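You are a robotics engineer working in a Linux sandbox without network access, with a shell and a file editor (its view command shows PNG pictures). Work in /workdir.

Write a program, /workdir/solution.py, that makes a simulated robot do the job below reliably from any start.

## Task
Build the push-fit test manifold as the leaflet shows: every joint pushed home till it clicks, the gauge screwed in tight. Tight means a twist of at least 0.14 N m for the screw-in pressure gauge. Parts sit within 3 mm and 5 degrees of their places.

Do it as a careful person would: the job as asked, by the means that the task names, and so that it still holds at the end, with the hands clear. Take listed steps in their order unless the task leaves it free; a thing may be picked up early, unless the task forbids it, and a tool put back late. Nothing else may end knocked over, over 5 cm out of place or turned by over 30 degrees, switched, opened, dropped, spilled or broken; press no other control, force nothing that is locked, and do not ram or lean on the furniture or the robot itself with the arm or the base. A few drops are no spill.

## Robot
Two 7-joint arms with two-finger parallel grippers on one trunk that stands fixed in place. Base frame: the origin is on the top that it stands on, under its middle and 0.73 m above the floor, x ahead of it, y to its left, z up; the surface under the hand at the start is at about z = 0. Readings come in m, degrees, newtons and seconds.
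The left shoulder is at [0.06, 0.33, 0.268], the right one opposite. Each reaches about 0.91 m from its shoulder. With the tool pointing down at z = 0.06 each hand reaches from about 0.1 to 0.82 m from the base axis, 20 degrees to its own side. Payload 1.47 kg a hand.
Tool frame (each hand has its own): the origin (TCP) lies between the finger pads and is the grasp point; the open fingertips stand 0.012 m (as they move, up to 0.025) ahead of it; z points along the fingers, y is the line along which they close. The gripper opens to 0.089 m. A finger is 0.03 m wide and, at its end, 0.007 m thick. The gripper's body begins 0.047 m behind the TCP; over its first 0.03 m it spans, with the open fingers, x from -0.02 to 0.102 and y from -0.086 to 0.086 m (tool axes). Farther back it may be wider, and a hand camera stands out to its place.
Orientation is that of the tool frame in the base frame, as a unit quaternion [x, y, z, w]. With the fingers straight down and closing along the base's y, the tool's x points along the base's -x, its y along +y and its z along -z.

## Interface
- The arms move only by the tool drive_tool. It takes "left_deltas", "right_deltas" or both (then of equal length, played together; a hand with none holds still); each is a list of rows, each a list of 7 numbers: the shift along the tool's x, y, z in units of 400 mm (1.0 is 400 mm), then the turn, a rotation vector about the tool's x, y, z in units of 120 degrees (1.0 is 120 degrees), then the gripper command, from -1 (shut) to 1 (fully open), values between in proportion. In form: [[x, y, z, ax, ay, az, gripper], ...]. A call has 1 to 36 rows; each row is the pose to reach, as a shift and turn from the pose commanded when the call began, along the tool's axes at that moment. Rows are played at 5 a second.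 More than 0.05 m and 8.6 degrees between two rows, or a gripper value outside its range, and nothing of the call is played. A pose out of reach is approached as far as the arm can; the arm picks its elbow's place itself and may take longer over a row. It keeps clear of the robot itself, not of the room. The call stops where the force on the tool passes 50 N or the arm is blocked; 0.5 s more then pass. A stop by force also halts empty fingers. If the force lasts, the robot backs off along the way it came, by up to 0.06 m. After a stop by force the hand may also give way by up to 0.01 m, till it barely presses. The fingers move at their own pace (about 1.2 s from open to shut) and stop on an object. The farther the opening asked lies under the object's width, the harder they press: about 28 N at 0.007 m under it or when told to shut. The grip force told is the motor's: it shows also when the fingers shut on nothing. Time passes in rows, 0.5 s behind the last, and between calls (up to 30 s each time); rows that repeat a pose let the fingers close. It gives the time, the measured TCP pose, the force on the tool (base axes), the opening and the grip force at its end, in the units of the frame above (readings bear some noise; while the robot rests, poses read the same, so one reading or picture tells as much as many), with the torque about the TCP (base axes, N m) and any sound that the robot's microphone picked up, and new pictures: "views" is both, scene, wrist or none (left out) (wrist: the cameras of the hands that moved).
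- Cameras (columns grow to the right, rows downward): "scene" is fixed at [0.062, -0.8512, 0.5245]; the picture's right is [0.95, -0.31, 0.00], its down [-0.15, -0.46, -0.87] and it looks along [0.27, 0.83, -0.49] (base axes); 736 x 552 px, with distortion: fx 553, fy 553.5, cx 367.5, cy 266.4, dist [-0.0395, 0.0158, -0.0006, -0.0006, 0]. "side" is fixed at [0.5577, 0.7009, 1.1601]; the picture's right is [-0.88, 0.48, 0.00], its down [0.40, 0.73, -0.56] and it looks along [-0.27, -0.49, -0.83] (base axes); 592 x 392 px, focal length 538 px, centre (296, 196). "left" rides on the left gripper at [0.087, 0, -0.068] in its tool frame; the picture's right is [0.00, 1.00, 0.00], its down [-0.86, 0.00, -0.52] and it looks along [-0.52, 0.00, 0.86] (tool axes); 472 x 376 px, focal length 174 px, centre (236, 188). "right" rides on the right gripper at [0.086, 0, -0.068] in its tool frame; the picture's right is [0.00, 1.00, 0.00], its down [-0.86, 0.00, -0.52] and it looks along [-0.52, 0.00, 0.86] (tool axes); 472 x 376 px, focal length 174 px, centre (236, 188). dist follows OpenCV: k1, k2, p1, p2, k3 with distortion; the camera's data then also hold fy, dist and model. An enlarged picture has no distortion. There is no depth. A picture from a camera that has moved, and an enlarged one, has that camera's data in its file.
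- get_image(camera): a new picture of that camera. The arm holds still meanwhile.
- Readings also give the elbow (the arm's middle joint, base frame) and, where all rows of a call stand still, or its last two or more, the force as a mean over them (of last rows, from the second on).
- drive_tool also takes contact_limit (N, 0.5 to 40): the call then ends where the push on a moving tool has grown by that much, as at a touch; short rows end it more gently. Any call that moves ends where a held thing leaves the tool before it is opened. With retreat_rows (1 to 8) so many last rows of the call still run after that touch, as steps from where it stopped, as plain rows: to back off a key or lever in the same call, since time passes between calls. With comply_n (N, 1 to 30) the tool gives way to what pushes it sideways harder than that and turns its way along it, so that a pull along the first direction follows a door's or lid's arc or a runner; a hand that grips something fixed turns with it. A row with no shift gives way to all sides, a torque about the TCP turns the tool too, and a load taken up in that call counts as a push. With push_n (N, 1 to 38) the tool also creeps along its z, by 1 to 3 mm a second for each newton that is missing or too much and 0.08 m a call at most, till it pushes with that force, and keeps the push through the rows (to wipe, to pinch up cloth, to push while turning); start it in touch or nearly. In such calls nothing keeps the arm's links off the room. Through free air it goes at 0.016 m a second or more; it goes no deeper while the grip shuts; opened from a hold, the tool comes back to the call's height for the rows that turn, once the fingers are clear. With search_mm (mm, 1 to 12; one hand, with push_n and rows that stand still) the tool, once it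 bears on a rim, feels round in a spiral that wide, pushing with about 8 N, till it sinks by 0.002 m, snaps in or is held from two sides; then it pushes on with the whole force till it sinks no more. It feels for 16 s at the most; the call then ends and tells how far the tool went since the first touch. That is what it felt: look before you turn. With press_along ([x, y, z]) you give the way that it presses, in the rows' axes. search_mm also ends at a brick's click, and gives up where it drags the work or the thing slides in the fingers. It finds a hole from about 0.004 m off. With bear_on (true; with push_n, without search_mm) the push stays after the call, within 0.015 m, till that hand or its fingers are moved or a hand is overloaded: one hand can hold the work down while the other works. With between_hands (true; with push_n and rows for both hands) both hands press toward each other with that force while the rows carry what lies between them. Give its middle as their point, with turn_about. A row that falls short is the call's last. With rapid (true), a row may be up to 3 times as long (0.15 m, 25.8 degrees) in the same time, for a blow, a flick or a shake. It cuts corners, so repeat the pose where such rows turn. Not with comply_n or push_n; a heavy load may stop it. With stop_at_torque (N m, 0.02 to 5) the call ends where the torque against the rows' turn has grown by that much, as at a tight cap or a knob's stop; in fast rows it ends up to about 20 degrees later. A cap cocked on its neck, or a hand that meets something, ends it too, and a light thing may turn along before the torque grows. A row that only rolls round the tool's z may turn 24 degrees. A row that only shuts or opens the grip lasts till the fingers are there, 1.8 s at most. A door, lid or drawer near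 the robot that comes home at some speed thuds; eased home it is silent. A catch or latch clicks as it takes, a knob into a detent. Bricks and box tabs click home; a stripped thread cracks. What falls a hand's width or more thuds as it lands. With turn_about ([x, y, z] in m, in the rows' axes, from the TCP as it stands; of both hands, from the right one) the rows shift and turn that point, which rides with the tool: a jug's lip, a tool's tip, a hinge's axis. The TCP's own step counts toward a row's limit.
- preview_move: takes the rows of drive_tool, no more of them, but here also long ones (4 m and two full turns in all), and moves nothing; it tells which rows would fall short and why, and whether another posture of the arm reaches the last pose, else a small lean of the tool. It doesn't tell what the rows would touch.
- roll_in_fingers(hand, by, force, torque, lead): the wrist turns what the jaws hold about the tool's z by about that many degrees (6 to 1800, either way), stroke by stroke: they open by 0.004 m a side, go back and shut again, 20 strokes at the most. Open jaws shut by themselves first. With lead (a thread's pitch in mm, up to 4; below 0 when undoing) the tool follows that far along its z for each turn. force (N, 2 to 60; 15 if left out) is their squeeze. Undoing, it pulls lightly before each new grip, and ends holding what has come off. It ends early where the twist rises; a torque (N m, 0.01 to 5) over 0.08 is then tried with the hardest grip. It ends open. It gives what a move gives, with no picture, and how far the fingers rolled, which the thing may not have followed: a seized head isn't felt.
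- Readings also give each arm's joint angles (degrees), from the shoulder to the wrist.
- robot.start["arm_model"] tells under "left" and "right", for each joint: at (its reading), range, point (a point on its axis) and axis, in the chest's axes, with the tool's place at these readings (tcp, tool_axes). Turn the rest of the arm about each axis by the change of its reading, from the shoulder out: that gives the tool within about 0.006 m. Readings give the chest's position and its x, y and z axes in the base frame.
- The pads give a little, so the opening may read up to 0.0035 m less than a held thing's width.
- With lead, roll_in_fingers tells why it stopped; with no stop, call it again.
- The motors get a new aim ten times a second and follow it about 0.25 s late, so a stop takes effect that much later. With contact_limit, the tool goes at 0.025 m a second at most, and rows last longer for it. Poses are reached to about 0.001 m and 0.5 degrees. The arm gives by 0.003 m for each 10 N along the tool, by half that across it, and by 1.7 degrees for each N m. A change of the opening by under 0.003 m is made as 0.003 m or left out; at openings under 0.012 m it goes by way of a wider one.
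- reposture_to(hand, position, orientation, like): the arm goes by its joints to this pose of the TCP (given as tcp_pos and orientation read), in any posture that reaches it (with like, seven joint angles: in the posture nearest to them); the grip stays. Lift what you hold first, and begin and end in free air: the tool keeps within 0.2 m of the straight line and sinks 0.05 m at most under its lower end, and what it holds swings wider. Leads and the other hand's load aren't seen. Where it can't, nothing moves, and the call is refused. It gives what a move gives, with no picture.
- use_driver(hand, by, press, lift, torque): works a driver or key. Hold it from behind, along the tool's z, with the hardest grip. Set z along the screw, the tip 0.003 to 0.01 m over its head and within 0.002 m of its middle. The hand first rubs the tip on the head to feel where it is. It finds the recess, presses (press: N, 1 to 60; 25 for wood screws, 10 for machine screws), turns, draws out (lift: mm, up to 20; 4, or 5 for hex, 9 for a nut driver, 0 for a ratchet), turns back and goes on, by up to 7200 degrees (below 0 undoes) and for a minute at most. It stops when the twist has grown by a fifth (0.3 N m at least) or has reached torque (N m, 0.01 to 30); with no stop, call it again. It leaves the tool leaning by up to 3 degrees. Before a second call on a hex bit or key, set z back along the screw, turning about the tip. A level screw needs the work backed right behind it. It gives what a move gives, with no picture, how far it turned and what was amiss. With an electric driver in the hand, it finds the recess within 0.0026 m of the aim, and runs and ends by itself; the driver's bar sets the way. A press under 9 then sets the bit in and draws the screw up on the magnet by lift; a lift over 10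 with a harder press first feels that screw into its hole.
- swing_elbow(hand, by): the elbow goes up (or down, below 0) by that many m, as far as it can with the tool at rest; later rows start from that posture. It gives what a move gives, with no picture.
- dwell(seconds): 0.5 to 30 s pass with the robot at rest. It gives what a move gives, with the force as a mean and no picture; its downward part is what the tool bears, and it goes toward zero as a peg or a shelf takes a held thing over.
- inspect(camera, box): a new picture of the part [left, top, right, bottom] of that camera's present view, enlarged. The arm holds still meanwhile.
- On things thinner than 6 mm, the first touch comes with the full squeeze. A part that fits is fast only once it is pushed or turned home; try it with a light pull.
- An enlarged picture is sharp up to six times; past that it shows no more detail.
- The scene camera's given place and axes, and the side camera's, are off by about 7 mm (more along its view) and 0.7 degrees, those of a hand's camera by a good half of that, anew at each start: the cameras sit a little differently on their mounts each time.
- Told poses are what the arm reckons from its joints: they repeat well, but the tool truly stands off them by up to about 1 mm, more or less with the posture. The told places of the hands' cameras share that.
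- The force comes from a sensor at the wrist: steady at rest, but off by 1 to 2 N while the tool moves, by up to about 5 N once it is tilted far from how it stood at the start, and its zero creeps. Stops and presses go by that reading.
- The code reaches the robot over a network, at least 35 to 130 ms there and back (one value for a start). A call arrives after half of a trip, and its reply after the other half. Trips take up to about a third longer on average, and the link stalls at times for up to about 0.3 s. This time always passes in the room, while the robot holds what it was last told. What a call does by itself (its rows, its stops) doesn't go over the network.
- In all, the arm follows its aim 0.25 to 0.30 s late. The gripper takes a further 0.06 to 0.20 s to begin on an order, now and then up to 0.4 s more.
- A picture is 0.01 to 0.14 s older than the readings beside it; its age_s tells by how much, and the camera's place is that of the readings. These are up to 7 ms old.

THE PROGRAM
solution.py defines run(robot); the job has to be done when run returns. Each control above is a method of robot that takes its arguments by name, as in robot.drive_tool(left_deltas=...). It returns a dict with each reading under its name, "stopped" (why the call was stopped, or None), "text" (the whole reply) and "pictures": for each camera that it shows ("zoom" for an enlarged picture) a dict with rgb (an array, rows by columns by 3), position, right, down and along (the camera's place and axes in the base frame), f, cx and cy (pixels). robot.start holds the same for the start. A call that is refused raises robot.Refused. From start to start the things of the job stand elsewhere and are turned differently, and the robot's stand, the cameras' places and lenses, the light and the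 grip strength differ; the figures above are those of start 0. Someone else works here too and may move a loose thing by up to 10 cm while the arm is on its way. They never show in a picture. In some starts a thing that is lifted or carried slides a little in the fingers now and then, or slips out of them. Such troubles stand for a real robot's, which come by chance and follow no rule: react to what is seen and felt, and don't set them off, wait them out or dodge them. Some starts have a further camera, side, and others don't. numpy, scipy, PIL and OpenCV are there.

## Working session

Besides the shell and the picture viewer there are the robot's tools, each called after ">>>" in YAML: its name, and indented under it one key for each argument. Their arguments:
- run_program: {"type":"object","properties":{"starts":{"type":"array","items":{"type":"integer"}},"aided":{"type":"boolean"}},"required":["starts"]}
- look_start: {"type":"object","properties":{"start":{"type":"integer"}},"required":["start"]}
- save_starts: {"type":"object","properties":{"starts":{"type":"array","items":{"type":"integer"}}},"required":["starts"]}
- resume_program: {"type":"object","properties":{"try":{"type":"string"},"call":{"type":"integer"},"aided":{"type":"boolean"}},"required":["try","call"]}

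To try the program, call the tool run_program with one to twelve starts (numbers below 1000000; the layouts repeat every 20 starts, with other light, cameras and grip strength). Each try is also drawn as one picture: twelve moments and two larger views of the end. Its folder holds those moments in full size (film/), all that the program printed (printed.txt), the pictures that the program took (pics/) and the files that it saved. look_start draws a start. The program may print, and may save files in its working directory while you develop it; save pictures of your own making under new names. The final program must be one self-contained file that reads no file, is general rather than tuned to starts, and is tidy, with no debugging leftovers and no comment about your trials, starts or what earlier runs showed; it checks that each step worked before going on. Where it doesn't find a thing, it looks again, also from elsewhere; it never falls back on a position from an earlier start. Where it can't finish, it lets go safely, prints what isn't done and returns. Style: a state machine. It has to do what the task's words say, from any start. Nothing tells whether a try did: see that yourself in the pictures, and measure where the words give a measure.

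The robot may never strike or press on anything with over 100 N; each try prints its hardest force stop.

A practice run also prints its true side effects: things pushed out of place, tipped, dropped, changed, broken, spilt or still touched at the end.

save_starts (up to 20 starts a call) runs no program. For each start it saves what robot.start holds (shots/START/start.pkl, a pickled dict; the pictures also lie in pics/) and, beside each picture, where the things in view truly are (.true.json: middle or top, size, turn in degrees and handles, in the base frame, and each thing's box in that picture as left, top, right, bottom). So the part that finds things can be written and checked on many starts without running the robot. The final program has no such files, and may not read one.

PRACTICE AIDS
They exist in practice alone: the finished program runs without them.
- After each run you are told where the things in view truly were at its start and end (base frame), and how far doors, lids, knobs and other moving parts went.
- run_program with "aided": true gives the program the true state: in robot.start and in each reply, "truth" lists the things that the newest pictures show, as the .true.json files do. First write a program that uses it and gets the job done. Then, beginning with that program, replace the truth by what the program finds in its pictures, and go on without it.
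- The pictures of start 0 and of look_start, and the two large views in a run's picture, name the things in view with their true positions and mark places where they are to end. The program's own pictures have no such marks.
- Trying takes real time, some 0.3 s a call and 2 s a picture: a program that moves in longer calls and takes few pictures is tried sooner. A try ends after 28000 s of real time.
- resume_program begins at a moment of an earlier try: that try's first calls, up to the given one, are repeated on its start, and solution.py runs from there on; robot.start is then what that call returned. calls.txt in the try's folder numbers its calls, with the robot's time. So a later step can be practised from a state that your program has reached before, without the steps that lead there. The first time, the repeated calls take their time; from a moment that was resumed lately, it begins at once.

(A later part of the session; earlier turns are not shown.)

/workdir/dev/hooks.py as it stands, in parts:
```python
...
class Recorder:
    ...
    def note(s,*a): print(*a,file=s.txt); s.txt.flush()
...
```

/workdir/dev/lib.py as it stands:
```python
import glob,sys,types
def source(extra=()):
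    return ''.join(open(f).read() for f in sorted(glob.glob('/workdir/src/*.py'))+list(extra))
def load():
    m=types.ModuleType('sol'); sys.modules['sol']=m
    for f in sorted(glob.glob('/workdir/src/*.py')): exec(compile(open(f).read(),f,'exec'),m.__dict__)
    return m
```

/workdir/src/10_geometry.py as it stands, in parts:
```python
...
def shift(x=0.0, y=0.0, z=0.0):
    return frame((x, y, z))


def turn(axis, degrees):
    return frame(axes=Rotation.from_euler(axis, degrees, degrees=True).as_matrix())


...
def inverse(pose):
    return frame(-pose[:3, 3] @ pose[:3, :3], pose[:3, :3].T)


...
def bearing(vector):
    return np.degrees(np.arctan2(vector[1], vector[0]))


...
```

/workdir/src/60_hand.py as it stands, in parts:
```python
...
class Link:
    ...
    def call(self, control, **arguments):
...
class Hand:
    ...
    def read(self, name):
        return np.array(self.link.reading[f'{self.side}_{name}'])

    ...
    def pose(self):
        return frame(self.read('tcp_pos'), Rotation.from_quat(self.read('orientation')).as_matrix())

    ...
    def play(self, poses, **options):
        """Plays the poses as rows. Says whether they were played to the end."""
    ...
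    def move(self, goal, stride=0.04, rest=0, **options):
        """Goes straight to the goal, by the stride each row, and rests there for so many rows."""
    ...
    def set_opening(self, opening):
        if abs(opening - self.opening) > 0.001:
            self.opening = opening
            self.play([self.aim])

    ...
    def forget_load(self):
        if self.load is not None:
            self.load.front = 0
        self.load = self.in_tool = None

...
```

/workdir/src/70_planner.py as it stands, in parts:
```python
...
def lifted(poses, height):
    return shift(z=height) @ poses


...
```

```bash
cd /workdir && cat src/80_job.py; ls src dev; cat dev/build.py; cat dev/x_run.py
```

```text
# ---------------------------------------------------------------------------
# The job
# ---------------------------------------------------------------------------

# The leaflet's steps: each part, and the tee or part that it goes into or onto.
STEPS = (('red pipe', 'red'), ('blue pipe', 'blue'), ('green pipe', 'green'), ('gauge fitting', 'red pipe'),
         ('gauge', 'gauge fitting'), ('relief valve', 'green pipe'), ('shut-off valve', 'blue pipe'),
         ('yellow pipe', 'shut-off valve'), ('stop end', 'yellow pipe'))
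SOCKET_DEPTH, THREAD_DEPTH = 0.020, 0.010
MOST_SETBACKS = 8   # for one step


class Job:
    """A state machine: each state is a method that gives the next state, or None at the end."""

    def __init__(self, robot):
        self.link, self.bench, self.random = Link(robot), Bench(), np.random.default_rng(1)
        self.hands = right, left = Hand(self.link, 'right'), Hand(self.link, 'left')
        right.other, left.other = left, right
        self.planner = Planner(self.bench, self.hands)
        self.overviews, self.setbacks = [], 0
        self.part = self.host = self.joint = None       # the step in hand
        self.hand = self.move = None                    # who does it, and by which move

    def run(self):
        state = self.survey
        while state is not None:
            try:
                state = state()
            except Setback as setback:
                print(f'{state.__name__}: {setback}')
                self.setbacks += 1
                state = self.recover if self.setbacks <= MOST_SETBACKS else None

    # ----- getting about -----

    def travel(self, move):
        """Takes the hand along a clear way to the pose above the move's goal."""
        hand = move.hand
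        for direct in (True, False, False):
            solids = self.bench.solids(hand.load) + hand.other.solids()
            way = hand.arm.route(hand.posture, move.posture, solids, hand.spheres(), self.random, direct)
            if way is None:
                break
            try:
                for posture in way[:-1]:
                    hand.reposture(posture, hand.arm.tcp(posture))
                return hand.reposture(move.posture, move.above)
            except Setback as setback:
                if 'refused' not in str(setback):
                    raise
        raise NoWay(f'no clear way for the {hand.side} arm')

    def take_first(self, moves):
        """Travels the first of the moves that has a clear way, after the other hand has made room."""
        for move in moves[:4]:
            try:
                self.make_room(move.hand)
                self.travel(move)
                return move
            except NoWay:
                continue
        raise NoWay('no way to get the hand there')

    def resting_moves(self, hand, x, ys):
        outward = np.sign(hand.arm.shoulder[1])
        goals = np.array([tool_pose((x, outward * y, height), outward * yaw, 14)
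                          for y in ys for height in (0.43, 0.47) for yaw in (15, 30, 45)])
        moves = self.planner.reach(hand, goals, 0.1 * np.arange(len(goals)), 0, hand.spheres(), margin=0.01)
        if not moves:
            raise NoWay(f'no place for the {hand.side} hand to wait')
        return moves

    def rest(self, hand):
        if hand.load is None and hand.rest is not None and np.abs(hand.posture - hand.rest).max() > 0.15:
            pose = hand.arm.tcp(hand.rest)
            self.travel(Move(hand, pose, pose, hand.rest, 0))

    def make_room(self, hand):
        """Sends the other hand to its rest; where this one bars its way, this one goes first."""
        try:
            self.rest(hand.other)
        except NoWay:
            self.rest(hand)
            self.rest(hand.other)

    def look_at(self, hands, points, border, distance, azimuths=range(180, 540, 30), slants=(19, 2, 39)):
        """Brings the camera of one of the hands near the points and takes a picture of them."""
        middle = np.mean(np.atleast_2d(points), 0)
        moves = [move for hand in hands for move in self.planner.viewpoints(hand, middle, distance, azimuths, slants)]
        hand = self.take_first(sorted(moves, key=lambda move: move.cost)).hand
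        hand.move(hand.aim)
        return hand.look(points, border)

    # ----- states: finding things -----

    def survey(self):
        """Looks over the bench from above with both hands and finds the table and what stands fixed on it."""
        for hand in sorted(self.hands, key=lambda hand: abs(hand.pose[1, 3])):
            hand.set_opening(FULL_OPENING)
            self.travel(self.resting_moves(hand, 0.29 + 0.01 * self.setbacks, (0.29, 0.33, 0.25))[0])
        self.overviews = [hand.overview() for hand in self.hands]
        self.bench.find_table(self.overviews)
        for name in self.bench.fixtures:
            if not self.bench.find_fixture(name, self.overviews):
                raise Setback(f'the {name} was not found')
        self.bench.surveyed = True
        for hand in self.hands:
            hand.rest = self.resting_moves(hand, 0.22, (0.52, 0.48, 0.44, 0.40))[0].posture
        return self.calibrate

    def calibrate(self):
        """Learns how each hand's camera sits on its mount, and where the manifold is, from views of it."""
        manifold, pairs = self.bench.fixtures['manifold'], []
        tees = carry(manifold.pose, np.array([(x, y, z) for y in TEES.values() for x, z in ((0, TEE_TOP), (-31, 20))]) * MM)
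        for hand, overview in zip(self.hands, self.overviews):
            outward, views = np.sign(hand.arm.shoulder[1]), [overview]
            for azimuth in (190, 280, 10):
                views.append(self.look_at([hand], tees, 0.02, 0.27, outward * (azimuth + np.array([0, -15, 15, -30, 30]))))
            pairs += [(view, manifold) for view in views]
        for widths in ((6, 3, 1.5), (1, 0.6)):
            fit(pairs, [Unknown(hand.lens, 'correction', 4, 0.5) for hand in self.hands]
                + [Unknown(manifold, 'pose', (6, 6, 0), (0, 0, 1), manifold.pose)], [], widths)
        for name in ('board', 'rack', 'leaflet'):
            body = self.bench.fixtures[name]
            fit([(view, body) for view in self.overviews], [Unknown(body, 'pose', (8, 8, 0), (0, 0, 2), body.pose)],
                self.bench.known(), (5, 2.5, 1.2))
        for part in self.bench.missing():
            self.bench.find_part(part, self.overviews)
        return self.next_step

    def next_step(self):
        if len(self.bench.mounted) == len(STEPS):
            return self.finish
        name, host = STEPS[len(self.bench.mounted)]
        manifold, self.part = self.bench.fixtures['manifold'], self.bench.parts[name]
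        self.host = self.bench.parts.get(host, manifold)
        mouth = (manifold.pose @ spot(0, TEES[host], TEE_TOP))[:3, 3] if host in TEES else self.host.point(self.host.length)
        self.joint = Joint(mouth, THREAD_DEPTH if name == 'gauge' else SOCKET_DEPTH, bearing(-manifold.pose[:3, 0]))
        return self.search if self.bench.missing() else self.approach

    def search(self):
        """Looks for the missing parts from close by: where they were, at the rack, then all over the table."""
        bench = self.bench
        places = [(place, (19, 2, 39)) for name, place in bench.last_seen.items() if bench.parts[name].pose is None]
        if any(map(is_pipe, bench.missing())):
            places.append((bench.fixtures['rack'].point(0.05), (44, 30)))
        grid = [np.array([x, y, 0]) for x in (0.08, 0.26, 0.44) for y in (-0.16, 0.16, -0.36, 0.36, 0, -0.55, 0.55)]
        places += [(place, (19, 2, 39)) for place in grid if bench.on_table(place)]
        for turned, (place, slants) in itertools.product((0, 150), places):
            if not bench.missing() or turned and self.part.pose is not None:
                break
            try:
                view = self.look_at(self.hands, place, 0.125, 0.3, turned + np.arange(180, 540, 30), slants)
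            except NoWay:
                continue
            for part in bench.missing():
                bench.find_part(part, [view], fallen=part.name in bench.last_seen or turned > 0)
        if self.part.pose is None:
            raise Setback(f'the {self.part.name} was not found')
        return self.approach

    # ----- states: taking a part -----

    def approach(self):
        """Brings a hand over the part and makes sure, from close by, how the part lies."""
        part, bench = self.part, self.bench
        for _ in range(4):
            move = self.planner.direct_pick(part, part.pose, self.joint, self.hands)
            self.staging = move is None
            move = move or self.planner.staging_pick(part, self.hands)
            if move is None:
                raise NoWay(f'no way to take the {part.name}')
            hand, planned = move.hand, part.pose
            seen_here = hand is self.hand and hand.is_near(move.above)
            self.hand, self.move = hand, move
            hand.set_opening(move.opening)
            if seen_here:
                hand.move(move.above)
            else:
                self.take_first([move])
                hand.move(hand.aim)
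            self.examine(hand.look(part.middle(), part.length / 2 + 0.03))
            change = part.pose @ inverse(planned)
            if np.linalg.norm(carry(change, part.middle()) - part.middle()) < 0.002 and np.linalg.norm(rotation_vector(change)) < 4:
                move.goal = change @ move.goal
                return self.grip
        raise Setback(f'the {part.name} does not keep its place')

    def examine(self, view):
        if not self.bench.confirm(self.part, view):
            raise Setback(f'the {self.part.name} is no longer where it was')

    def grip(self):
        """Goes down to the part, with a last look on the way, grips it and lifts it."""
        hand, part, move = self.hand, self.part, self.move
        in_part = inverse(part.pose) @ move.goal
        if not hand.move(way_out(move.goal, RISE), stride=0.02, rest=1):
            raise Setback('the hand was stopped over the part')
        before = part.pose
        self.examine(hand.look(part.middle(), part.length / 2 + 0.01))
        if np.linalg.norm((part.pose - before)[:3, 3]) > 0.004:
            raise Setback(f'the {part.name} has moved')
        goal = part.pose @ in_part
        if not hand.move(lifted(goal, 0.028)) or not hand.move(goal, stride=0.003, contact_limit=6):
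            raise Setback('the fingers met something')
        hand.set_opening(0)
        if abs(hand.width + 0.001 - move.grasp.width) > 0.0045:
            raise Setback(f'the fingers closed to {hand.width / MM:.0f} mm')
        hand.take(part, move.grasp.aside)
        if not hand.move(way_out(goal, RISE), stride=0.007) or not hand.move(way_out(goal, LIFT), stride=0.02):
            raise Setback('the lift was stopped')
        self.check_load()
        return self.restage if self.staging else self.carry

    def check_load(self):
        """Makes sure that the part is still between the fingers, and finds how it sits there."""
        hand, part = self.hand, self.part
        if hand.width < self.move.grasp.width - 0.007:
            raise Setback(f'the {part.name} slipped out')
        view = hand.look([part.point(0), part.point(part.length)], 0.015)
        before = hand.in_tool
        support = fit([(view, part)], [hand.grip_unknown(0.5, 0.7)], [], (1.2, 0.6, 0.3))[0]
        if support < 0.45:
            hand.in_tool = before
            support = fit([(view, part)], [hand.grip_unknown(4, 8)], [], (4, 2.5, 1.2, 0.6, 0.3))[0]
        hand.update()
        return view, support

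    def restage(self):
        """Sets the part down where it can be taken the right way."""
        hand, part = self.hand, self.part
        move = self.planner.useful_staging(hand, part, inverse(hand.in_tool), self.move.grasp.width, self.joint)
        if move is None:
            raise NoWay(f'no place to set the {part.name} down')
        self.take_first([move])
        self.check_load()
        hand.move(way_out(move.goal, RISE), stride=0.02)
        hand.move(lifted(move.goal, 0.008), stride=0.01)
        hand.move(lifted(move.goal, -0.004), stride=0.001, contact_limit=3)
        hand.forget_load()
        hand.set_opening(min(self.move.grasp.width + 0.016, FULL_OPENING))
        hand.move(way_out(move.goal, RISE), stride=0.01)
        hand.move(move.above, stride=0.02)
        self.examine(hand.look(part.middle(), part.length / 2 + 0.03))
        self.hand = None
        return self.approach

    # ----- states: mounting it -----

    def carry(self):
        """Brings the part over its joint, and the free hand's camera to the side of it."""
        hand, part = self.hand, self.part
        self.take_first(self.planner.mountings(hand, part, inverse(hand.in_tool), self.move.grasp.width, self.joint))
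        hand.move(hand.aim)
        self.check_load()
        try:
            self.watcher = self.take_first(self.planner.side_views(hand, self.host, self.joint)).hand
            self.watcher.move(self.watcher.aim)
        except NoWay:
            self.watcher = None
        self.seen = Joint(self.joint.mouth, self.joint.depth, bearing(part.pose[:3, 0]))
        return self.align

    def sight_joint(self):
        """Finds how the part sits in the fingers and where its joint is, from both in the same pictures."""
        hand, part, mouth = self.hand, self.part, self.joint.mouth
        if hand.width < self.move.grasp.width - 0.007:
            raise Setback(f'the {part.name} slipped out')
        points = [part.point(0), part.point(min(part.length, 0.05)), mouth, mouth - 0.015 * UP]
        views = [each.look(points, part.radius + 0.008) for each in (hand, self.watcher) if each is not None]
        host = replace(self.host)
        loosely = 3 if len(views) > 1 else 0.7
        unknowns = [hand.grip_unknown(loosely, loosely), Unknown(host, 'pose', (1, 1, 0.7), 0, shift(*mouth))]
        unknowns += [Unknown(view, 'told', slack, 0.12, view.told) for view, slack in zip(views, (0.3, 1.5))]
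        fit([(view, body) for view in views for body in (part, host)], unknowns,
            self.bench.known(self.host) + [host], (2.5, 1.2, 0.6, 0.3))
        self.seen.mouth = carry(host.pose @ inverse(self.host.pose), mouth)

    def held_at(self, height, aside=(0, 0)):
        """The tool's pose that puts the held part's end so high above the joint's mouth."""
        return shift(*aside) @ self.seen.place(height, self.seen.heading) @ inverse(self.hand.in_tool)

    def offset(self):
        """From the joint's mouth to the held part's end."""
        return self.part.pose[:3, 3] - self.seen.mouth

    def align(self):
        """Lines the part up over its joint."""
        for height in (0.008, 0.004, 0.004, 0.004):
            self.sight_joint()
            if self.offset()[2] < 0.01 and np.linalg.norm(self.offset()[:2]) < 0.001 and lean(self.part.pose) < 1.2:
                break
            self.hand.move(self.held_at(height), stride=0.01, rest=1)
        return self.seat

    def seat(self):
        """Lowers the part gently; where it lands on the rim, tries again a little aside."""
        hand, inside = self.hand, 0.003 if self.part.name == 'gauge' else 0.006
        rings = [(0, 0)] + [radius * np.array([np.cos(angle), np.sin(angle)]) for radius, count in ((0.0015, 6),)
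                            for angle in np.arange(count) * 2 * np.pi / count]
        for self.aside in rings:
            hand.move(self.held_at(0.003, self.aside), stride=0.01, rest=1)
            hand.move(self.held_at(-inside - 0.003, self.aside), stride=0.001, contact_limit=9)
            if self.offset()[2] < -inside:
                return self.screw if self.part.name == 'gauge' else self.push
        raise Setback(f'the {self.part.name} does not go in')

    def push(self):
        """Pushes harder step by step till the joint clicks, keeping the push straight."""
        hand, clicks = self.hand, self.link.clicks
        hand.move(self.held_at(-0.016, self.aside), stride=0.002, contact_limit=20)
        line = self.offset()[:2]
        for depth in np.arange(0.023, 0.040, 0.0025):
            self.aside = self.aside - 0.8 * (self.offset()[:2] - line)
            hand.move(self.held_at(-depth, self.aside), stride=0.002)
            if self.link.clicks > clicks or hand.read('contact_force')[2] > 34 or self.offset()[2] < -0.024:
                break
        self.clicked = self.link.clicks > clicks
        return self.release

    def release(self):
        hand, part = self.hand, self.part
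        hand.move(hand.pose, stride=0.005)
        hand.forget_load()
        part.pose, part.sunk = self.joint.place(-self.joint.depth, self.seen.heading), self.joint.depth * is_pipe(part)
        hand.set_opening(min(self.move.grasp.width + 0.012, FULL_OPENING))
        hand.move(hand.aim @ shift(z=-DRAW_BACK), stride=0.015)
        if not self.clicked:
            print(part.name, 'NO CLICK')
        self.bench.mounted.append(part.name)
        self.setbacks = 0
        return self.next_step

    def screw(self):
        self.clicked = False
        for _ in range(3):
            reply = self.link.call('roll_in_fingers', hand=self.hand.side, by=1800, lead=1.5, torque=0.2, force=25)
            break
        self.hand.aim, self.hand.opening = self.hand.pose, self.hand.width
        self.hand.forget_load()
        self.hand.set_opening(0.07)
        self.hand.move(lifted(self.hand.aim, 0.05))
        self.part.pose, self.part.sunk = self.joint.place(-self.joint.depth), self.joint.depth
        self.bench.mounted.append(self.part.name)
        return self.next_step

    def recover(self):
        return None

    def finish(self):
        return None
dev:
build.py
c2.py
ed.py
fake.py
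fm.py
hooks.py
layouts.pkl
lg.sh
lib.py
ov.py
poses.pkl
replay.py
samples.pkl
seatlog.py
t10.py
t11.py
t12.py
t13.py
t14.py
t15.py
t16.py
t17.py
t18.py
t19.py
t20.py
t21.py
t22.py
t23.py
t24.py
t25.py
t3.py
t4.py
t5.py
t6.py
t7.py
t8.py
t9.py
t_arm.py
t_v1.py
t_v2.py
viz.py
x_data.py
x_find.py
x_leaf.py
x_run.py
x_survey.py

src:
10_geometry.py
20_shapes.py
30_arm.py
40_vision.py
50_bench.py
60_hand.py
70_planner.py
80_job.py
import sys,glob,zlib,base64; sys.path.insert(0,'/workdir/dev')
import lib
# build.py [dbg] [rundir:snapname] [extra files]
a=sys.argv[1:]; extra=[]; tail=''
if a and a[0]=='dbg':
    extra=['/workdir/dev/hooks.py','/workdir/dev/x_run.py']; a=a[1:]; snap=None
    if a and ':' in a[0]:
        d,c=a[0].split(':'); f=sorted(glob.glob(f'/workdir/runs/{d}/snap{c}*.pkl'))[0]; print(f); snap=base64.b64encode(zlib.compress(open(f,'rb').read())).decode(); a=a[1:]
    tail=f'\nSNAP={snap!r}\n'
open('/workdir/solution.py','w').write(lib.source(extra+a)+tail)

def _rgb(view):
    t=view.tone; g=t[...,2]-(t[...,0]+t[...,1])/3
    return np.clip(np.exp(np.dstack([g+t[...,0],g,g+t[...,1]]))-8,0,255).astype(np.uint8)
def run(robot):
    import os,sys
    rec=Recorder(robot); snap=SNAP and pickle.loads(zlib.decompress(base64.b64decode(SNAP)))
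    if snap:
        rec.n=snap['n']; rec.start=dict(snap['reading']); rec.start.update({k:v for k,v in robot.start.items() if k!='pictures'}); rec.start['pictures']={s:dict(f=f,cx=c[0],cy=c[1],rgb=np.zeros((376,472,3))) for s,(f,c) in snap['cams'].items()}
    job=Job(rec); G=globals(); fit0=fit; cnt=[0]; os.makedirs('fits',exist_ok=True); state=['']
    def fit1(pairs,unknowns,others,widths):
        before=[b.pose for _,b in pairs]; r=fit0(pairs,unknowns,others,widths)
        if state[0] in('survey','calibrate'): return r
        cnt[0]+=1; ims={}
        for (v,b),s,p0 in zip(pairs,r,before):
            if v.tone.shape[0]>400: continue
            im=ims.setdefault(id(v),_rgb(v)); o=Outline(v,b,list(others),.001)
            if len(o.points):
                for p,u in zip(o.pixels,o.pull(.00035)[1]): im[int(round(p[1])),int(round(p[0]))]=(0,255,0) if u>.5 else (255,0,255)
            if b.front==2: rec.note('   in_tool',np.round(job.hand.in_tool[:3,3]*1000,1),np.round(job.hand.in_tool[:3,2],3))
            rec.note('   fit',cnt[0],b.name,'support %.2f'%s,'moved',np.round((b.pose-p0)[:3,3]*1000,1),np.round(rotation_vector(b.pose@inverse(p0)),1),'at',np.round(b.pose[:3,3]*1000,1),'lean %.1f'%lean(b.pose))
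        if state[0] in('align','carry','check','exp'):
            pickle.dump(([(v.tone.astype(np.float16),v.told,v.lens.correction,v.lens.table,v.focal,v.centre,[(x.name,[(p.corners.astype(np.float32),p.colour) for p in x.pieces],x.pose,x.front) for x in v.scenery],b.name,b.pose,b.front,b.sunk) for v,b in pairs]),open(f'fit{cnt[0]:03d}.pkl','wb'))
        for k,im in enumerate(ims.values()):
            cv2.putText(im,f'{cnt[0]} {state[0]} '+' '.join('%.2f'%s for s in r),(3,12),0,.45,(255,255,0),1); cv2.imwrite(f'fit{cnt[0]:03d}{"abcdefgh"[k]}.jpg',im[:,:,::-1],[1,95])
        return r
    G['fit']=fit1
    def wrap(name):
        f=getattr(job,name)
        def g():
            state[0]=name; t=time.process_time(); mv=job.move
            rec.note('==',name,job.part and job.part.name,'call',rec.n,*(('pitch',mv.grasp.pitch,np.round(mv.grasp.pose[:3,3]*1000),'cost %.2f'%mv.cost,mv.hand.side) if name=='grip' else ()))
            pickle.dump(take_snap(job,name,rec.n),open(f'snap{rec.n}_{name}.pkl','wb'))
            try: return f()
            except Setback as e: rec.note('!! setback',e); raise
        g.__name__=name; setattr(job,name,g)
    for name in 'survey calibrate search approach grip restage carry align seat push release press turn_lever screw check recover finish next_step'.split():
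        if hasattr(job,name): wrap(name)
    play0=Hand.play
    def play(h,poses,**o):
        r=play0(h,poses,**o)
        if h.load is not None and state[0] in('align','seat','push','release','exp') and hasattr(job,'seen'):
            rec.note('      end-mouth',np.round((h.load.pose[:3,3]-job.seen.mouth)*1000,1),'aimed',np.round(((poses[-1]@h.in_tool)[:3,3]-job.seen.mouth)*1000,1),'lean %.1f'%lean(h.load.pose))
        return r
    Hand.play=play
    if snap:
        put_snap(job,snap); job.survey=getattr(job,snap['state'])
        if 'experiment' in G: state[0]='exp'; job.survey=lambda: experiment(job,rec)
    try: job.run()
    finally:
        pickle.dump(dict(poses={x.name:x.pose for x in job.bench.known()},extent=job.bench.extent,lens=[(h.lens.correction,h.lens.white,h.lens.table) for h in job.hands]),open('poses.pkl','wb'))
        print('clock',job.link.reading['clock'],'cpu',round(time.process_time()))

import zlib,base64
def _enc(job,v):
    if isinstance(v,Hand): return ('@hand',v.side)
    if isinstance(v,Body): return ('@body',v.name)
    if isinstance(v,(Joint,Grasp,Move)): return ('@obj',type(v).__name__,{k:_enc(job,x) for k,x in v.__dict__.items()})
    return v
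def _dec(job,v):
    if isinstance(v,tuple) and len(v) and isinstance(v[0],str):
        if v[0]=='@hand': return job.hands[v[1]=='left']
        if v[0]=='@body': return (job.bench.parts|job.bench.fixtures)[v[1]]
        if v[0]=='@obj': return globals()[v[1]](**{k:_dec(job,x) for k,x in v[2].items()})
    return v
def take_snap(job,state,n):
    b=job.bench
    return dict(state=state,n=n,reading={k:v for k,v in job.link.reading.items() if k!='pictures'},cams={h.side:(h.focal,h.centre) for h in job.hands},clicks=job.link.clicks,
      job={k:_enc(job,v) for k,v in job.__dict__.items() if k not in('link','bench','hands','planner','overviews') and not callable(v)},
      bench={k:v for k,v in b.__dict__.items() if k not in('parts','fixtures')},bodies={k:(x.pose,x.sunk,x.front) for k,x in (b.parts|b.fixtures).items()},
      hands=[({k:_enc(job,v) for k,v in h.__dict__.items() if k not in('link','other','arm','lens')},dict(h.lens.__dict__)) for h in job.hands])
def put_snap(job,s):
    b=job.bench; b.__dict__.update(s['bench']); job.link.clicks=s['clicks']
    for k,(p,su,fr) in s['bodies'].items(): x=(b.parts|b.fixtures)[k]; x.pose,x.sunk,x.front=p,su,fr
    job.__dict__.update({k:_dec(job,v) for k,v in s['job'].items()})
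    for h,(d,l) in zip(job.hands,s['hands']): h.__dict__.update({k:_dec(job,v) for k,v in d.items()}); h.lens.__dict__.update(l)
```

```bash
cd /workdir && cat dev/hooks.py dev/lg.sh dev/ed.py; ls runs/017_start62 | grep snap | tr '\n' ' '; sed -n 190,206p runs/017_start62/calls.txt | cut -c1-200
```

```text
import pickle,time,traceback
np.set_printoptions(precision=4,suppress=True,linewidth=220)
class Recorder:
    def __init__(s,robot):
        s.robot=robot; s.Refused=robot.Refused; s.start=robot.start; s.f=open('log.pkl','wb'); pickle.dump(('start',{},dict(robot.start)),s.f); s.t=robot.start['clock']; s.n=0
        s.txt=open('log.txt','w')
    def note(s,*a): print(*a,file=s.txt); s.txt.flush()
    def __getattr__(s,name):
        def call(**kw):
            s.n+=1
            try: r=getattr(s.robot,name)(**kw)
            except s.Refused as e:
                pickle.dump((name,kw,str(e)),s.f); s.note(name,'REFUSED',e); raise
            pickle.dump((name,kw,dict(r)),s.f); s.f.flush()
            h=kw.get('hand') or kw.get('camera') or ('left' if 'left_deltas' in kw else 'right')
            extra=[l[:260] for l in r['text'].split('\n') if not l.startswith(('left_','right_','left j','right j','chest','clock'))]
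            opts={k:v for k,v in kw.items() if k not in('left_deltas','right_deltas','hand','camera','position','orientation','like')}
            if name in('inspect','get_image') : pass
            else: s.note(s.n,name[:5],h[0],len(kw.get(h+'_deltas',())),opts or '','t',r['clock'],np.round(np.array(r[h+'_tcp_pos'])*1000,1),'F',np.array(r[h+'_contact_force']),'T',np.array(r[h+'_wrist_torque']),'w',r[h+'_width'],r[h+'_finger_force'],np.round(r[h+'_joint angles']).astype(int) if name[:3]=='rep' else '',r['stopped'] or '',extra or '')
            return r
        return call
#!/bin/bash
# usage: lg.sh rundir from [to]
sed -n "/$2/,/${3:-ZZZZ}/p" runs/$1/log.txt | sed 's/  */ /g; s/\[ /[/g; s/ \]/]/g' | cut -c1-${W:-230}
def sub(f,a,b,c=1):
    import glob
    f=glob.glob('/workdir/src/'+f+'*')[0] if f.isdigit() else f
    s=open(f).read(); assert a in s,(f,a); assert c==0 or s.count(a)==1,('many',f,a); open(f,'w').write(s.replace(a,b))
def between(f,a,b,new):
    import glob
    f=glob.glob('/workdir/src/'+f+'*')[0] if f.isdigit() else f
    s=open(f).read(); i=s.index(a); j=s.index(b,i+1) if b else len(s); open(f,'w').write(s[:i]+new+s[j:])
snap0_survey.pkl snap101_release.pkl snap104_approach.pkl snap104_next_step.pkl snap110_grip.pkl snap118_carry.pkl snap124_align.pkl snap129_seat.pkl snap12_calibrate.pkl snap131_push.pkl snap134_release.pkl snap137_approach.pkl snap137_next_step.pkl snap144_grip.pkl snap152_carry.pkl snap158_align.pkl snap163_seat.pkl snap165_push.pkl snap169_release.pkl snap172_approach.pkl snap172_next_step.pkl snap177_grip.pkl snap185_carry.pkl snap191_align.pkl snap196_seat.pkl snap198_screw.pkl snap201_approach.pkl snap201_next_step.pkl snap207_grip.pkl snap215_carry.pkl snap221_align.pkl snap226_seat.pkl snap228_push.pkl snap230_release.pkl snap233_approach.pkl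 snap233_next_step.pkl snap240_grip.pkl snap248_carry.pkl snap254_align.pkl snap259_seat.pkl snap261_push.pkl snap265_release.pkl snap268_approach.pkl snap268_next_step.pkl snap277_grip.pkl snap285_carry.pkl snap291_align.pkl snap296_seat.pkl snap298_push.pkl snap305_release.pkl snap308_approach.pkl snap308_next_step.pkl snap316_recover.pkl snap32_next_step.pkl snap32_search.pkl snap35_approach.pkl snap41_grip.pkl snap49_carry.pkl snap54_align.pkl snap59_seat.pkl snap61_push.pkl snap65_release.pkl snap68_approach.pkl snap68_next_step.pkl snap74_grip.pkl snap82_carry.pkl snap87_align.pkl snap95_seat.pkl snap97_push.pkl 190 302.2 s reposture_to
191 303.1 s drive_tool
192 303.3 s inspect
193 303.4 s inspect
194 305.3 s drive_tool
195 305.4 s inspect
196 305.6 s inspect
197 307.2 s drive_tool
198 309.9 s drive_tool
199 380.2 s roll_in_fingers
200 381.6 s drive_tool
201 382.7 s drive_tool
202 385.2 s drive_tool
203 388.1 s reposture_to
204 391.6 s reposture_to
205 396.0 s reposture_to
206 396.9 s drive_tool
```

```bash
cd /workdir && cat > dev/x_screw.py <<'EOF'

def experiment(job,rec):
    h=job.hand; side=h.side
    for k in range(5):
        r=job.link.call('roll_in_fingers',hand=side,by=1800,lead=1.5,torque=0.2,force=25)
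        rec.note('KEYS',{k:v for k,v in r.items() if k not in('text','pictures') and not k.startswith(('left','right','chest'))})
        if 'stop' in r['text'].lower() or r['stopped'] or r.get('fingers rolled',0)<700: break
    h.aim,h.opening=h.pose,h.width
    h.forget_load()
    h.set_opening(0)
    h.move(h.aim,rest=3)
    for k in range(2):
        poses=[h.aim@turn('z',a) for a in np.arange(1,16,1.0)]
        h.play(poses,stop_at_torque=0.17)
        h.move(h.aim,rest=3)
    h.set_opening(0.07)
    h.move(lifted(h.aim,.05))
EOF
python dev/build.py dbg 017_start62:198 dev/x_screw.py && W=250 dev/lg.sh 017_start62 '== seat gauge call' '== next_step' 
```

```text
/workdir/runs/017_start62/snap198_screw.pkl
== seat gauge call 196
197 drive r 2 t 307.2 [264.7 -0.2 242.3] F [0.2 0.1 0.1] T [-0.01 0.04 0.] w 0.0496 27.5 
 end-mouth [-0.2 0.5 3.3] aimed [0. 0. 3.] lean 0.2
198 drive r 10 {'contact_limit': 9} t 309.9 [265. -0.7 235.6] F [-0.6 -1. 4.4] T [-0.15 0.08 -0.03] w 0.0499 27.2 
 end-mouth [0.1 -0.2 -3.4] aimed [0. 0. -6.] lean 0.1
== screw gauge call 198
199 roll_ r 0 {'by': 1800, 'lead': 1.5, 'torque': 0.2, 'force': 25} t 380.2 [264.4 -0.6 232.3] F [0.4 -0.1 0.6] T [0.01 0.04 0.] w 0.0735 0.0 ['fingers rolled: 1110.0', 'strokes: 7']
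200 drive r 1 t 381.6 [264.3 -0.6 232.3] F [0.4 0. 0.7] T [0. 0.05 0.] w 0.0698 0.1 
201 drive r 2 t 382.7 [264.8 -1.2 282.5] F [0.3 0. 0.6] T [0. 0.03 0.] w 0.0698 0.0 
== next_step gauge call 201
```

>>> resume_program:
  try: "017_start62"
  call: 198

```text
start 62: the program ran to its end; ended at 430 s after 10 calls; force stops 0; side effects: none; picture: runs/018_start62/film.png
truly, at the start (base frame, m): red-taped copper pipe middle [0.345, 0.335, 0.07], turned -90.0 degrees; blue-taped copper pipe middle [0.345, 0.275, 0.043], turned -90.0 degrees; green-taped copper pipe middle [0.265, 0.335, 0.055], turned -90.0 degrees; push-fit gauge fitting middle [0.353, -0.096, 0.013], turned 163.0 degrees; screw-in pressure gauge middle [0.369, -0.359, 0.027], turned 166.0 degrees; push-fit relief valve middle [0.425, -0.417, 0.012], turned 54.0 degrees; push-fit shut-off valve middle [0.376, 0.026, 0.011], turned -177.0 degrees; yellow-taped copper pipe middle [0.183, 0.168, 0.008], turned 142.0 degrees; push-fit stop end middle [0.174, -0.248, 0.016], turned -56.0 degrees; leaflet middle [0.57, 0.015, 0.133], turned -89.0 degrees
truly, at the end (base frame, m): red-taped copper pipe middle [0.265, 0.0, 0.117], turned -31.0 degrees; blue-taped copper pipe middle [0.265, 0.095, 0.09], turned -45.0 degrees; green-taped copper pipe middle [0.265, -0.095, 0.102], turned -34.0 degrees; push-fit gauge fitting middle [0.265, 0.0, 0.183], turned 63.0 degrees; screw-in pressure gauge middle [0.265, 0.0, 0.214], turned -72.0 degrees; push-fit relief valve middle [0.425, -0.417, 0.012], turned 54.0 degrees; push-fit shut-off valve middle [0.376, 0.026, 0.011], turned -177.0 degrees; yellow-taped copper pipe middle [0.183, 0.168, 0.008], turned 142.0 degrees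; push-fit stop end middle [0.174, -0.248, 0.016], turned -56.0 degrees; leaflet middle [0.57, 0.015, 0.133], turned -89.0 degrees
clock 430.0 cpu 2
```

```bash
cd /workdir && W=400 dev/lg.sh 018_start62 '1' ; cat runs/018_start62/printed.txt
```

```text
199 roll_ r 0 {'by': 1800, 'lead': 1.5, 'torque': 0.2, 'force': 25} t 380.2 [264.6 -0.2 232.8] F [0. 0. 0.5] T [0. 0. 0.] w 0.0735 0.1 ['fingers rolled: 1110.0', 'strokes: 7']
KEYS {'stopped': None, 'clock': 380.2, 'fingers rolled': 1110.0, 'strokes': 7}
200 roll_ r 0 {'by': 1800, 'lead': 1.5, 'torque': 0.2, 'force': 25} t 418.7 [264.6 -0.1 232.] F [0.2 0.2 0.7] T [-0.04 0.02 0.] w 0.0728 0.0 the twist at the wrist rose to the torque asked for ['fingers rolled: 312.0', 'strokes: 4', 'stopped: the twist at the wrist rose to the torque asked for']
KEYS {'stopped': 'the twist at the wrist rose to the torque asked for', 'clock': 418.7, 'fingers rolled': 312.0, 'strokes': 4}
201 drive r 1 t 420.9 [264.6 -0.1 232.1] F [0.3 0.3 1.] T [-0.04 0.05 0.] w 0.0493 27.2 
202 drive r 4 t 422.4 [264.6 -0.1 232.1] F [0.1 0.3 1.1] T [-0.05 0.03 0.01] w 0.0493 26.7 
203 drive r 15 {'stop_at_torque': 0.17} t 423.5 [264.5 -0.1 232.1] F [0.4 0.2 0.9] T [-0.01 0.06 -0.1] w 0.0493 27.0 stopped in row 3 (right hand): the torque grew by the amount asked; the commanded pose is now the measured one ['stopped in row 3 (right hand): the torque grew by the amount asked; the commanded pose is now the measured one']
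204 drive r 4 t 425.0 [264.5 -0. 232.1] F [0.4 0.1 1.1] T [-0.01 0.05 -0.09] w 0.0493 27.4 
205 drive r 15 {'stop_at_torque': 0.17} t 426.1 [264.6 -0. 232.1] F [0.4 0.3 0.7] T [-0.04 0.04 -0.08] w 0.0493 27.5 stopped in row 3 (right hand): the torque grew by the amount asked; the commanded pose is now the measured one ['stopped in row 3 (right hand): the torque grew by the amount asked; the commanded pose is now the measured one']
206 drive r 4 t 427.6 [264.5 -0. 232.1] F [0.4 0.1 0.6] T [-0.01 0.05 -0.09] w 0.0493 27.0 
207 drive r 1 t 428.9 [264.5 -0. 232.1] F [0.4 0.2 0.5] T [-0.04 0.04 0.] w 0.0701 0.0 
208 drive r 2 t 430.0 [264.9 -0.4 282.2] F [0.2 0.1 0.7] T [-0.02 0.02 -0.01] w 0.0701 0.1 
clock 430.0 cpu 2
```

```bash
cd /workdir && W=200 dev/lg.sh 017_start62 '== grip shut-off' '== approach stop' | grep -v '^ in_tool' | grep -v "^ fit" | cut -c1-190
```

```text
== grip shut-off valve call 240 pitch -45 [-13. 0. 9.] cost 0.10 right
241 drive r 5 t 452.8 [381.7 -0.5 62.4] F [0.5 -0.1 0.7] T [0.08 0.05 -0.05] w 0.0465 0.1 
243 drive r 1 t 455.4 [381.9 0.1 54.3] F [0.4 -0.1 0.6] T [0.07 0.03 -0.04] w 0.0465 0.1 
244 drive r 10 {'contact_limit': 6} t 458.0 [381.8 -0.7 27.3] F [-0.3 -1.6 4.2] T [0.09 0.02 -0.12] w 0.0459 0.2 
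245 drive r 1 t 459.5 [382.4 -0.1 28.2] F [3. 0.2 4.7] T [0.08 -0.05 -0.06] w 0.0257 27.8 
246 drive r 5 t 461.2 [381. -0.9 61.] F [0.6 -0.1 0.1] T [0.05 0.06 -0.07] w 0.0257 27.9 
247 drive r 4 t 462.7 [379.6 46.2 106.4] F [0.4 -0.5 -0.3] T [0.05 0.03 -0.03] w 0.0257 28.2 
== carry shut-off valve call 248
249 repos r 0 t 465.1 [389.6 115.6 228.4] F [0.6 -0.3 0.5] T [0.06 0.05 -0.03] w 0.0257 28.2 [49 30 10 75 -10 90 102] 
250 repos r 0 t 467.2 [279.6 91.1 152.4] F [0.9 -0.1 1.] T [-0.05 -0.06 0.02] w 0.0257 28.2 [44 22 1 107 38 80 44] 
251 drive r 1 t 468.1 [279.8 91.1 152.3] F [0.8 0. 1.1] T [-0.06 -0.08 0.02] w 0.0257 28.0 
253 repos l 0 t 472.8 [288.2 319.5 231.7] F [-0.1 0.7 0.] T [-0.05 0. 0.04] w 0.0384 0.0 [-39 -16 -2 147 38 102 32] 
254 drive l 1 t 473.7 [288.3 319.7 231.8] F [-0.2 0.7 0.] T [-0.06 -0.01 0.05] w 0.0384 0.1 
== align shut-off valve call 254
257 drive r 3 t 475.7 [278.4 86.8 145.1] F [0.4 0. 0.5] T [-0.07 -0.06 0.03] w 0.0251 28.0 
 end-mouth [0.1 0.1 7.7] aimed [0. 0. 8.] lean 0.1
== seat shut-off valve call 259
260 drive r 2 t 477.8 [278.5 87.1 140.7] F [0.5 0.1 0.8] T [-0.1 -0.09 0.03] w 0.0251 27.9 
 end-mouth [-0.1 0.1 2.8] aimed [0. 0. 3.] lean 0.2
261 drive r 13 {'contact_limit': 9} t 481.1 [278.3 87.5 130.9] F [-0.2 -0.6 4.7] T [-0.04 -0.02 0.01] w 0.0251 27.8 
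 end-mouth [-0.3 0.5 -7.] aimed [0. 0. -9.] lean 0.2
== push shut-off valve call 261
262 drive r 4 {'contact_limit': 20} t 482.6 [278.1 87.6 124.2] F [-0.4 -1.2 5.9] T [-0.07 -0.02 0.05] w 0.0251 27.8 
 end-mouth [-0.5 0.6 -13.7] aimed [0. 0. -16.] lean 0.2
263 drive r 4 t 484.1 [278.2 87.5 122.] F [-2.5 -3.1 15.6] T [-0.02 0.15 0.08] w 0.0251 28.5 
 end-mouth [-0.5 0.5 -15.8] aimed [0. 0. -23.] lean 0.6
264 drive r 2 t 485.1 [278.3 87.6 121.] F [-3.4 -6.3 20.5] T [-0.07 0.2 0.17] w 0.0251 28.1 
 end-mouth [-0.4 0.5 -16.8] aimed [-0. 0.1 -25.5] lean 0.6
265 drive r 2 t 486.2 [278.2 87.7 116.7] F [-3.2 -5.5 17.1] T [-0.03 0.15 0.11] w 0.0251 28.1 ['heard: snap']
 end-mouth [-0.4 0.7 -21.1] aimed [-0.1 0.2 -28.] lean 0.4
== release shut-off valve call 265
266 drive r 2 t 487.3 [278.2 87.6 116.7] F [0.1 -0.1 2.2] T [-0.08 -0.07 0.04] w 0.0251 28.0 
 end-mouth [-0.4 0.6 -21.1] aimed [-0.4 0.7 -21.1] lean 0.4
267 drive r 1 t 488.6 [278.1 87.6 116.7] F [0.4 0.1 1.2] T [-0.09 -0.08 0.04] w 0.0381 0.1 
268 drive r 4 t 490.1 [309.7 70.8 152.2] F [0.5 -0.4 1.2] T [-0.04 -0.07 0.] w 0.0381 0.0 
== next_step shut-off valve call 268
== approach yellow pipe call 268
269 drive r 1 t 492.4 [309.5 71. 152.] F [0.6 -0.4 1.3] T [-0.05 -0.07 0.] w 0.0273 0.0 
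270 repos l 0 t 495.6 [220.1 519.6 430.4] F [0. 0.5 -0.1] T [-0.07 0.01 0.02] w 0.0384 0.0 [-44 -30 1 110 -7 112 150] 
271 repos r 0 t 498.1 [473.5 146.6 406.6] F [0.1 0. 0.9] T [-0.1 -0.03 0.02] w 0.0273 0.0 [17 19 23 80 39 70 10] 
272 repos r 0 t 502.8 [215.1 208.1 121.1] F [0. -0.1 1.1] T [0.06 -0.06 0.] w 0.0273 0.0 [47 61 48 55 -25 104 -145] 
273 drive r 1 t 503.7 [215.2 208.1 121.] F [0.1 -0.1 1.1] T [0.07 -0.05 -0.01] w 0.0273 0.0 
275 drive r 1 t 506.0 [215.1 208.1 121.] F [0.1 -0.1 1.1] T [0.07 -0.05 -0.01] w 0.0353 0.0 
276 drive r 2 t 507.1 [208.4 199.6 127.9] F [0.5 -0.5 0.6] T [0.09 0.05 -0.04] w 0.0353 0.1 
== grip yellow pipe call 277 pitch -60 [-23. 0. 49.] cost 0.48 right
278 drive r 5 t 509.5 [192.6 180.2 69.] F [0.3 -0.3 0.8] T [0.06 0. -0.02] w 0.0353 0.1 
280 drive r 1 t 511.2 [193.8 181.4 59.6] F [0.3 -0.2 1.1] T [0.07 -0.02 -0.03] w 0.0353 0.1 
281 drive r 10 {'contact_limit': 6} t 513.9 [193.2 181.9 31.2] F [0.7 -0.5 0.9] T [0.1 0.05 -0.06] w 0.0353 0.0 
282 drive r 1 t 515.4 [193.6 182.1 31.8] F [0.9 -0.2 1.8] T [0.07 0.04 -0.04] w 0.0149 27.5 
283 drive r 5 t 517.0 [194. 181.2 66.8] F [0.5 -0.2 0.9] T [0.08 0.01 -0.04] w 0.0149 27.5 
284 drive r 4 t 518.5 [212.5 204.7 124.9] F [1. -0.2 0.7] T [0.07 0.08 -0.07] w 0.0149 28.3 
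== carry yellow pipe call 285
286 repos r 0 t 520.8 [359.2 167.8 390.6] F [0.1 -0.1 1.1] T [-0.01 -0.05 -0.01] w 0.0149 28.4 [38 38 32 40 -3 109 -102] 
287 repos r 0 t 525.3 [289. 89.3 245.] F [0.7 -0.1 1.4] T [-0.05 -0.16 0.01] w 0.0149 28.2 [38 27 2 91 43 104 46] 
288 drive r 1 t 526.1 [288.9 89.5 245.] F [0.8 -0.3 1.2] T [-0.03 -0.13 -0.01] w 0.0149 27.7 
290 repos l 0 t 531.2 [334.6 309.9 285.7] F [0.1 0.4 0.5] T [0.03 0. 0.02] w 0.0384 0.1 [-29 -8 -2 130 38 110 36] 
291 drive l 1 t 532.1 [334.5 310. 285.8] F [0. 0.4 0.4] T [0.01 0. 0.03] w 0.0384 0.1 
== align yellow pipe call 291
294 drive r 2 t 534.2 [289. 87.9 237.9] F [0.8 -0.2 1.6] T [-0.06 -0.18 0.] w 0.0149 27.8 
 end-mouth [0. -0.3 8.1] aimed [0. 0. 8.] lean 0.2
== seat yellow pipe call 296
297 drive r 2 t 536.1 [289.1 88.2 232.4] F [0.9 -0.3 1.4] T [-0.05 -0.15 -0.01] w 0.0149 27.3 
 end-mouth [0.1 0.1 2.7] aimed [-0. 0. 3.] lean 0.1
298 drive r 13 {'contact_limit': 9} t 539.4 [289.1 88.2 220.6] F [0.6 -0.2 1.5] T [-0.06 -0.18 0.] w 0.0149 27.5 
 end-mouth [0.1 0.1 -9.1] aimed [-0. 0. -9.] lean 0.1
== push yellow pipe call 298
299 drive r 4 {'contact_limit': 20} t 540.9 [289.1 88.3 213.9] F [0.6 -0.1 1.6] T [-0.07 -0.19 0.01] w 0.0149 27.9 
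 end-mouth [0.1 0.3 -15.8] aimed [-0. 0. -16.] lean 0.1
300 drive r 4 t 542.4 [289.2 88.5 208.6] F [0.6 -0.6 4.8] T [-0.08 -0.13 0.03] w 0.0149 28.2 
 end-mouth [0.3 0.7 -21.] aimed [-0. 0. -23.] lean 0.2
301 drive r 2 t 543.5 [289.5 88.3 208.5] F [0.4 -0.6 10.5] T [-0.05 0. 0.01] w 0.0149 28.2 
 end-mouth [0.5 0.6 -21.1] aimed [-0.1 -0.3 -25.5] lean 0.4
302 drive r 2 t 544.6 [289.3 88.5 208.4] F [1.3 -0.4 14.3] T [-0.01 0.08 0.01] w 0.0149 27.9 
 end-mouth [0.2 0.9 -21.1] aimed [-0.4 -0.5 -28.] lean 0.6
303 drive r 2 t 545.6 [289.2 88.6 208.1] F [1.1 -0.2 20.1] T [0.04 0.25 0.01] w 0.0149 28.1 
 end-mouth [-0.1 1.3 -21.3] aimed [-0.4 -0.9 -30.5] lean 1.0
304 drive r 2 t 546.8 [289.4 88.4 206.4] F [0.9 -0.1 20.3] T [0.05 0.28 0.] w 0.0149 27.7 
 end-mouth [0.1 1.1 -23.] aimed [-0.2 -1.7 -33.] lean 1.0
305 drive r 2 t 547.8 [289.4 88.2 205.] F [0.8 0.5 22.5] T [0.14 0.28 -0.05] w 0.0149 27.7 
 end-mouth [-0. 1.1 -24.3] aimed [-0.1 -2.3 -35.5] lean 1.3
== release yellow pipe call 305
306 drive r 3 t 549.1 [289.6 88.3 205.1] F [0.6 -0.1 2.5] T [-0.04 -0.14 -0.02] w 0.0149 28.1 
 end-mouth [0.2 1.1 -24.2] aimed [-0. 1.1 -24.3] lean 1.2
307 drive r 1 t 550.4 [289.6 88.3 205.] F [0.9 -0.4 1.7] T [-0.05 -0.16 -0.02] w 0.0267 0.0 
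308 drive r 4 t 551.9 [332.9 76.4 226.4] F [0.9 -0.2 1.7] T [-0.06 -0.15 0.] w 0.0267 0.1 
== next_step yellow pipe call 308
== approach stop end call 308
```

```bash
cd /workdir && python dev/seatlog.py runs/017_start62 runs/017_start60 runs/017_start64 runs/017_start69 runs/017_start70 2>&1 | cut -c1-220; cat dev/seatlog.py | head -20; ls runs/017_start62/film
```

```text
Traceback (most recent call last):
  File "/workdir/dev/seatlog.py", line 4, in <module>
    L=open(f'/workdir/runs/{d}/log.txt').read().split('\n'); on=False; last=''; row=''
      ~~~~^^^^^^^^^^^^^^^^^^^^^^^^^^^^^^
FileNotFoundError: [Errno 2] No such file or directory: '/workdir/runs/runs/017_start62/log.txt'
import sys,re
# condensed push log: depth/force per step
for d in sys.argv[1:]:
    L=open(f'/workdir/runs/{d}/log.txt').read().split('\n'); on=False; last=''; row=''
    for l in L:
        l=re.sub(r' +',' ',l).replace('[ ','[').replace(' ]',']')
        if l.startswith('=='):
            s=l.split()[1]; on=s in('seat','push','press')
            if s=='grip':
                if row: print(row)
                w=l.split(' call ')[0][8:]; row=f"{w[:12]:12} p{l.split('pitch ')[1].split()[0]}{l.split()[-1][0]}"
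            elif on: row+=f' |{s[:2]}{l.split()[-1]}'
        elif on and 'drive' in l: last=l
        elif on and 'end-mouth' in l:
            e=[float(x) for x in re.search(r"\[(.*?)\]",l)[1].split()]; F=[float(x) for x in re.search(r"F \[(.*?)\]",last)[1].split()]
            if e[2]<1: row+=f" {e[2]:.0f}:{F[2]:.0f}"+(f'(lat {e[0]},{e[1]} F{F[0]:.0f},{F[1]:.0f})' if max(abs(F[0]),abs(F[1]))>5 or max(abs(e[0]),abs(e[1]))>1.5 else '')+('S' if 'stopped' in last else '')+('*' if 'snap' in last else '')
    print(row)
00_0s.png
01_39s.png
02_73s.png
03_97s.png
04_122s.png
05_146s.png
06_182s.png
07_215s.png
08_268s.png
09_402s.png
10_473s.png
11_562s.png
```

```bash
cd /workdir && python dev/seatlog.py 017_start62 017_start60 017_start64 017_start69 017_start70 2>&1 | cut -c1-220
```

```text
red pipe     p-15r |se59 -9:1 |pu61 -17:1 -18:12 -18:16 -19:21(lat 0.4,1.0 F-6,-5)*
blue pipe    p0r |se95 -9:0 |pu97 -16:0 -18:11 -18:14(lat -0.1,0.6 F-3,-5) -19:18(lat -0.1,0.3 F-3,-7)*
green pipe   p-15r |se129 -9:0 |pu131 -16:0 -18:14 -19:16*
gauge fittin p-90l |se163 -9:0 |pu165 -16:0 -20:10 -20:19(lat 0.1,-0.2 F-2,5) -21:22(lat 0.3,-0.1 F-2,6)*
gauge        p0r |se196 -3:4
relief valve p-45r |se226 -7:5 |pu228 -14:7 -20:11*
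shut-off val p-45r |se259 -7:5 |pu261 -14:6 -16:16 -17:20(lat -0.4,0.5 F-3,-6) -21:17(lat -0.4,0.7 F-3,-6)*
yellow pipe  p-60r |se296 -9:2 |pu298 -16:2 -21:5 -21:10 -21:14 -21:20 -23:20 -24:22
red pipe     p-30r
red pipe     p-15r |se59 -9:-0 |pu61 -16:-0 -18:11 -18:16 -19:18(lat 0.7,0.4 F-3,-5)*
blue pipe    p0r |se93 -9:-0 |pu95 -16:0 -18:11(lat 0.0,0.4 F-2,-6) -18:14(lat 0.0,0.3 F-1,-6) -19:19(lat 0.2,-0.1 F-2,-8)*
green pipe   p-15r |se130 -9:-0 |pu132 -16:-1 -18:14 -18:19(lat 0.3,0.0 F-4,-6) -19:25(lat 0.5,0.3 F-5,-8)*
red pipe     p0l |se62 -9:-0 |pu64 -16:-0 -18:8 -19:13 -19:16 -20:18*
blue pipe    p0r |se97 -9:-0 |pu99 -16:0 -18:9 -18:13 -18:16 -19:21(lat 0.5,0.3 F-5,-7)*
green pipe   p15r |se133 -9:0 |pu135 -16:-0 -18:12 -18:17(lat 0.3,0.1 F-5,-6) -19:23(lat 0.3,-0.1 F-7,-9)*
red pipe     p0l |se56 -9:0 |pu58 -16:0 -18:9 -19:13 -20:17(lat 0.2,-1.0 F-5,3)*
blue pipe    p-15l |se87 -2:1S -0:1S -1:1S -9:2 |pu95 -14:3 -17:15(lat -1.1,1.0 F-6,-1) -20:18(lat -1.3,1.2 F-9,-2) -20:25(lat -1.4,1.2 F-11,1) -22:26(lat -0.6,0.7 F-11,-0)*
green pipe   p-15l |se127 -9:0 |pu129 -16:0 -18:12 -18:17(lat 0.3,-0.2 F-6,5) -19:22(lat 0.1,-0.3 F-8,5)*
gauge fittin p-45r |se163 -9:-0 |pu165 -16:-0 -19:6 -20:12 -20:16(lat -0.2,0.2 F-4,-6) -20:22(lat -0.2,0.1 F-3,-7) -20:26(lat -0.2,0.3 F-4,-8) -20:29(lat -0.3,-0.0 F-3,-8)*
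gauge        p0l
```

View /workdir/runs/017_start62/film/11_562s.png

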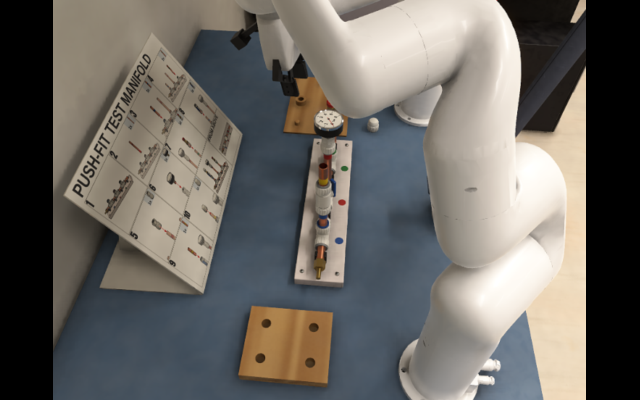

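```bash
cd /workdir && cat > dev/x_turn.py <<'EOF'

def experiment(job,rec):
    h=job.hand
    h.move(h.pose,stride=.005)
    c=shift(*job.seen.mouth)
    for k in range(4):
        poses=[c@turn('z',a)@inverse(c)@h.aim for a in np.arange(1,6,1.0)]
        h.play(poses+poses[-1:]*2)
        rec.note('heading',bearing(job.part.pose[:3,0]))
        if abs(h.read('wrist_torque')[2])>.6: break
    h.set_opening(0.04)
    h.move(h.aim@shift(z=-.05))
EOF
python dev/build.py dbg 017_start62:265 dev/x_turn.py
```

```text
/workdir/runs/017_start62/snap265_release.pkl
```

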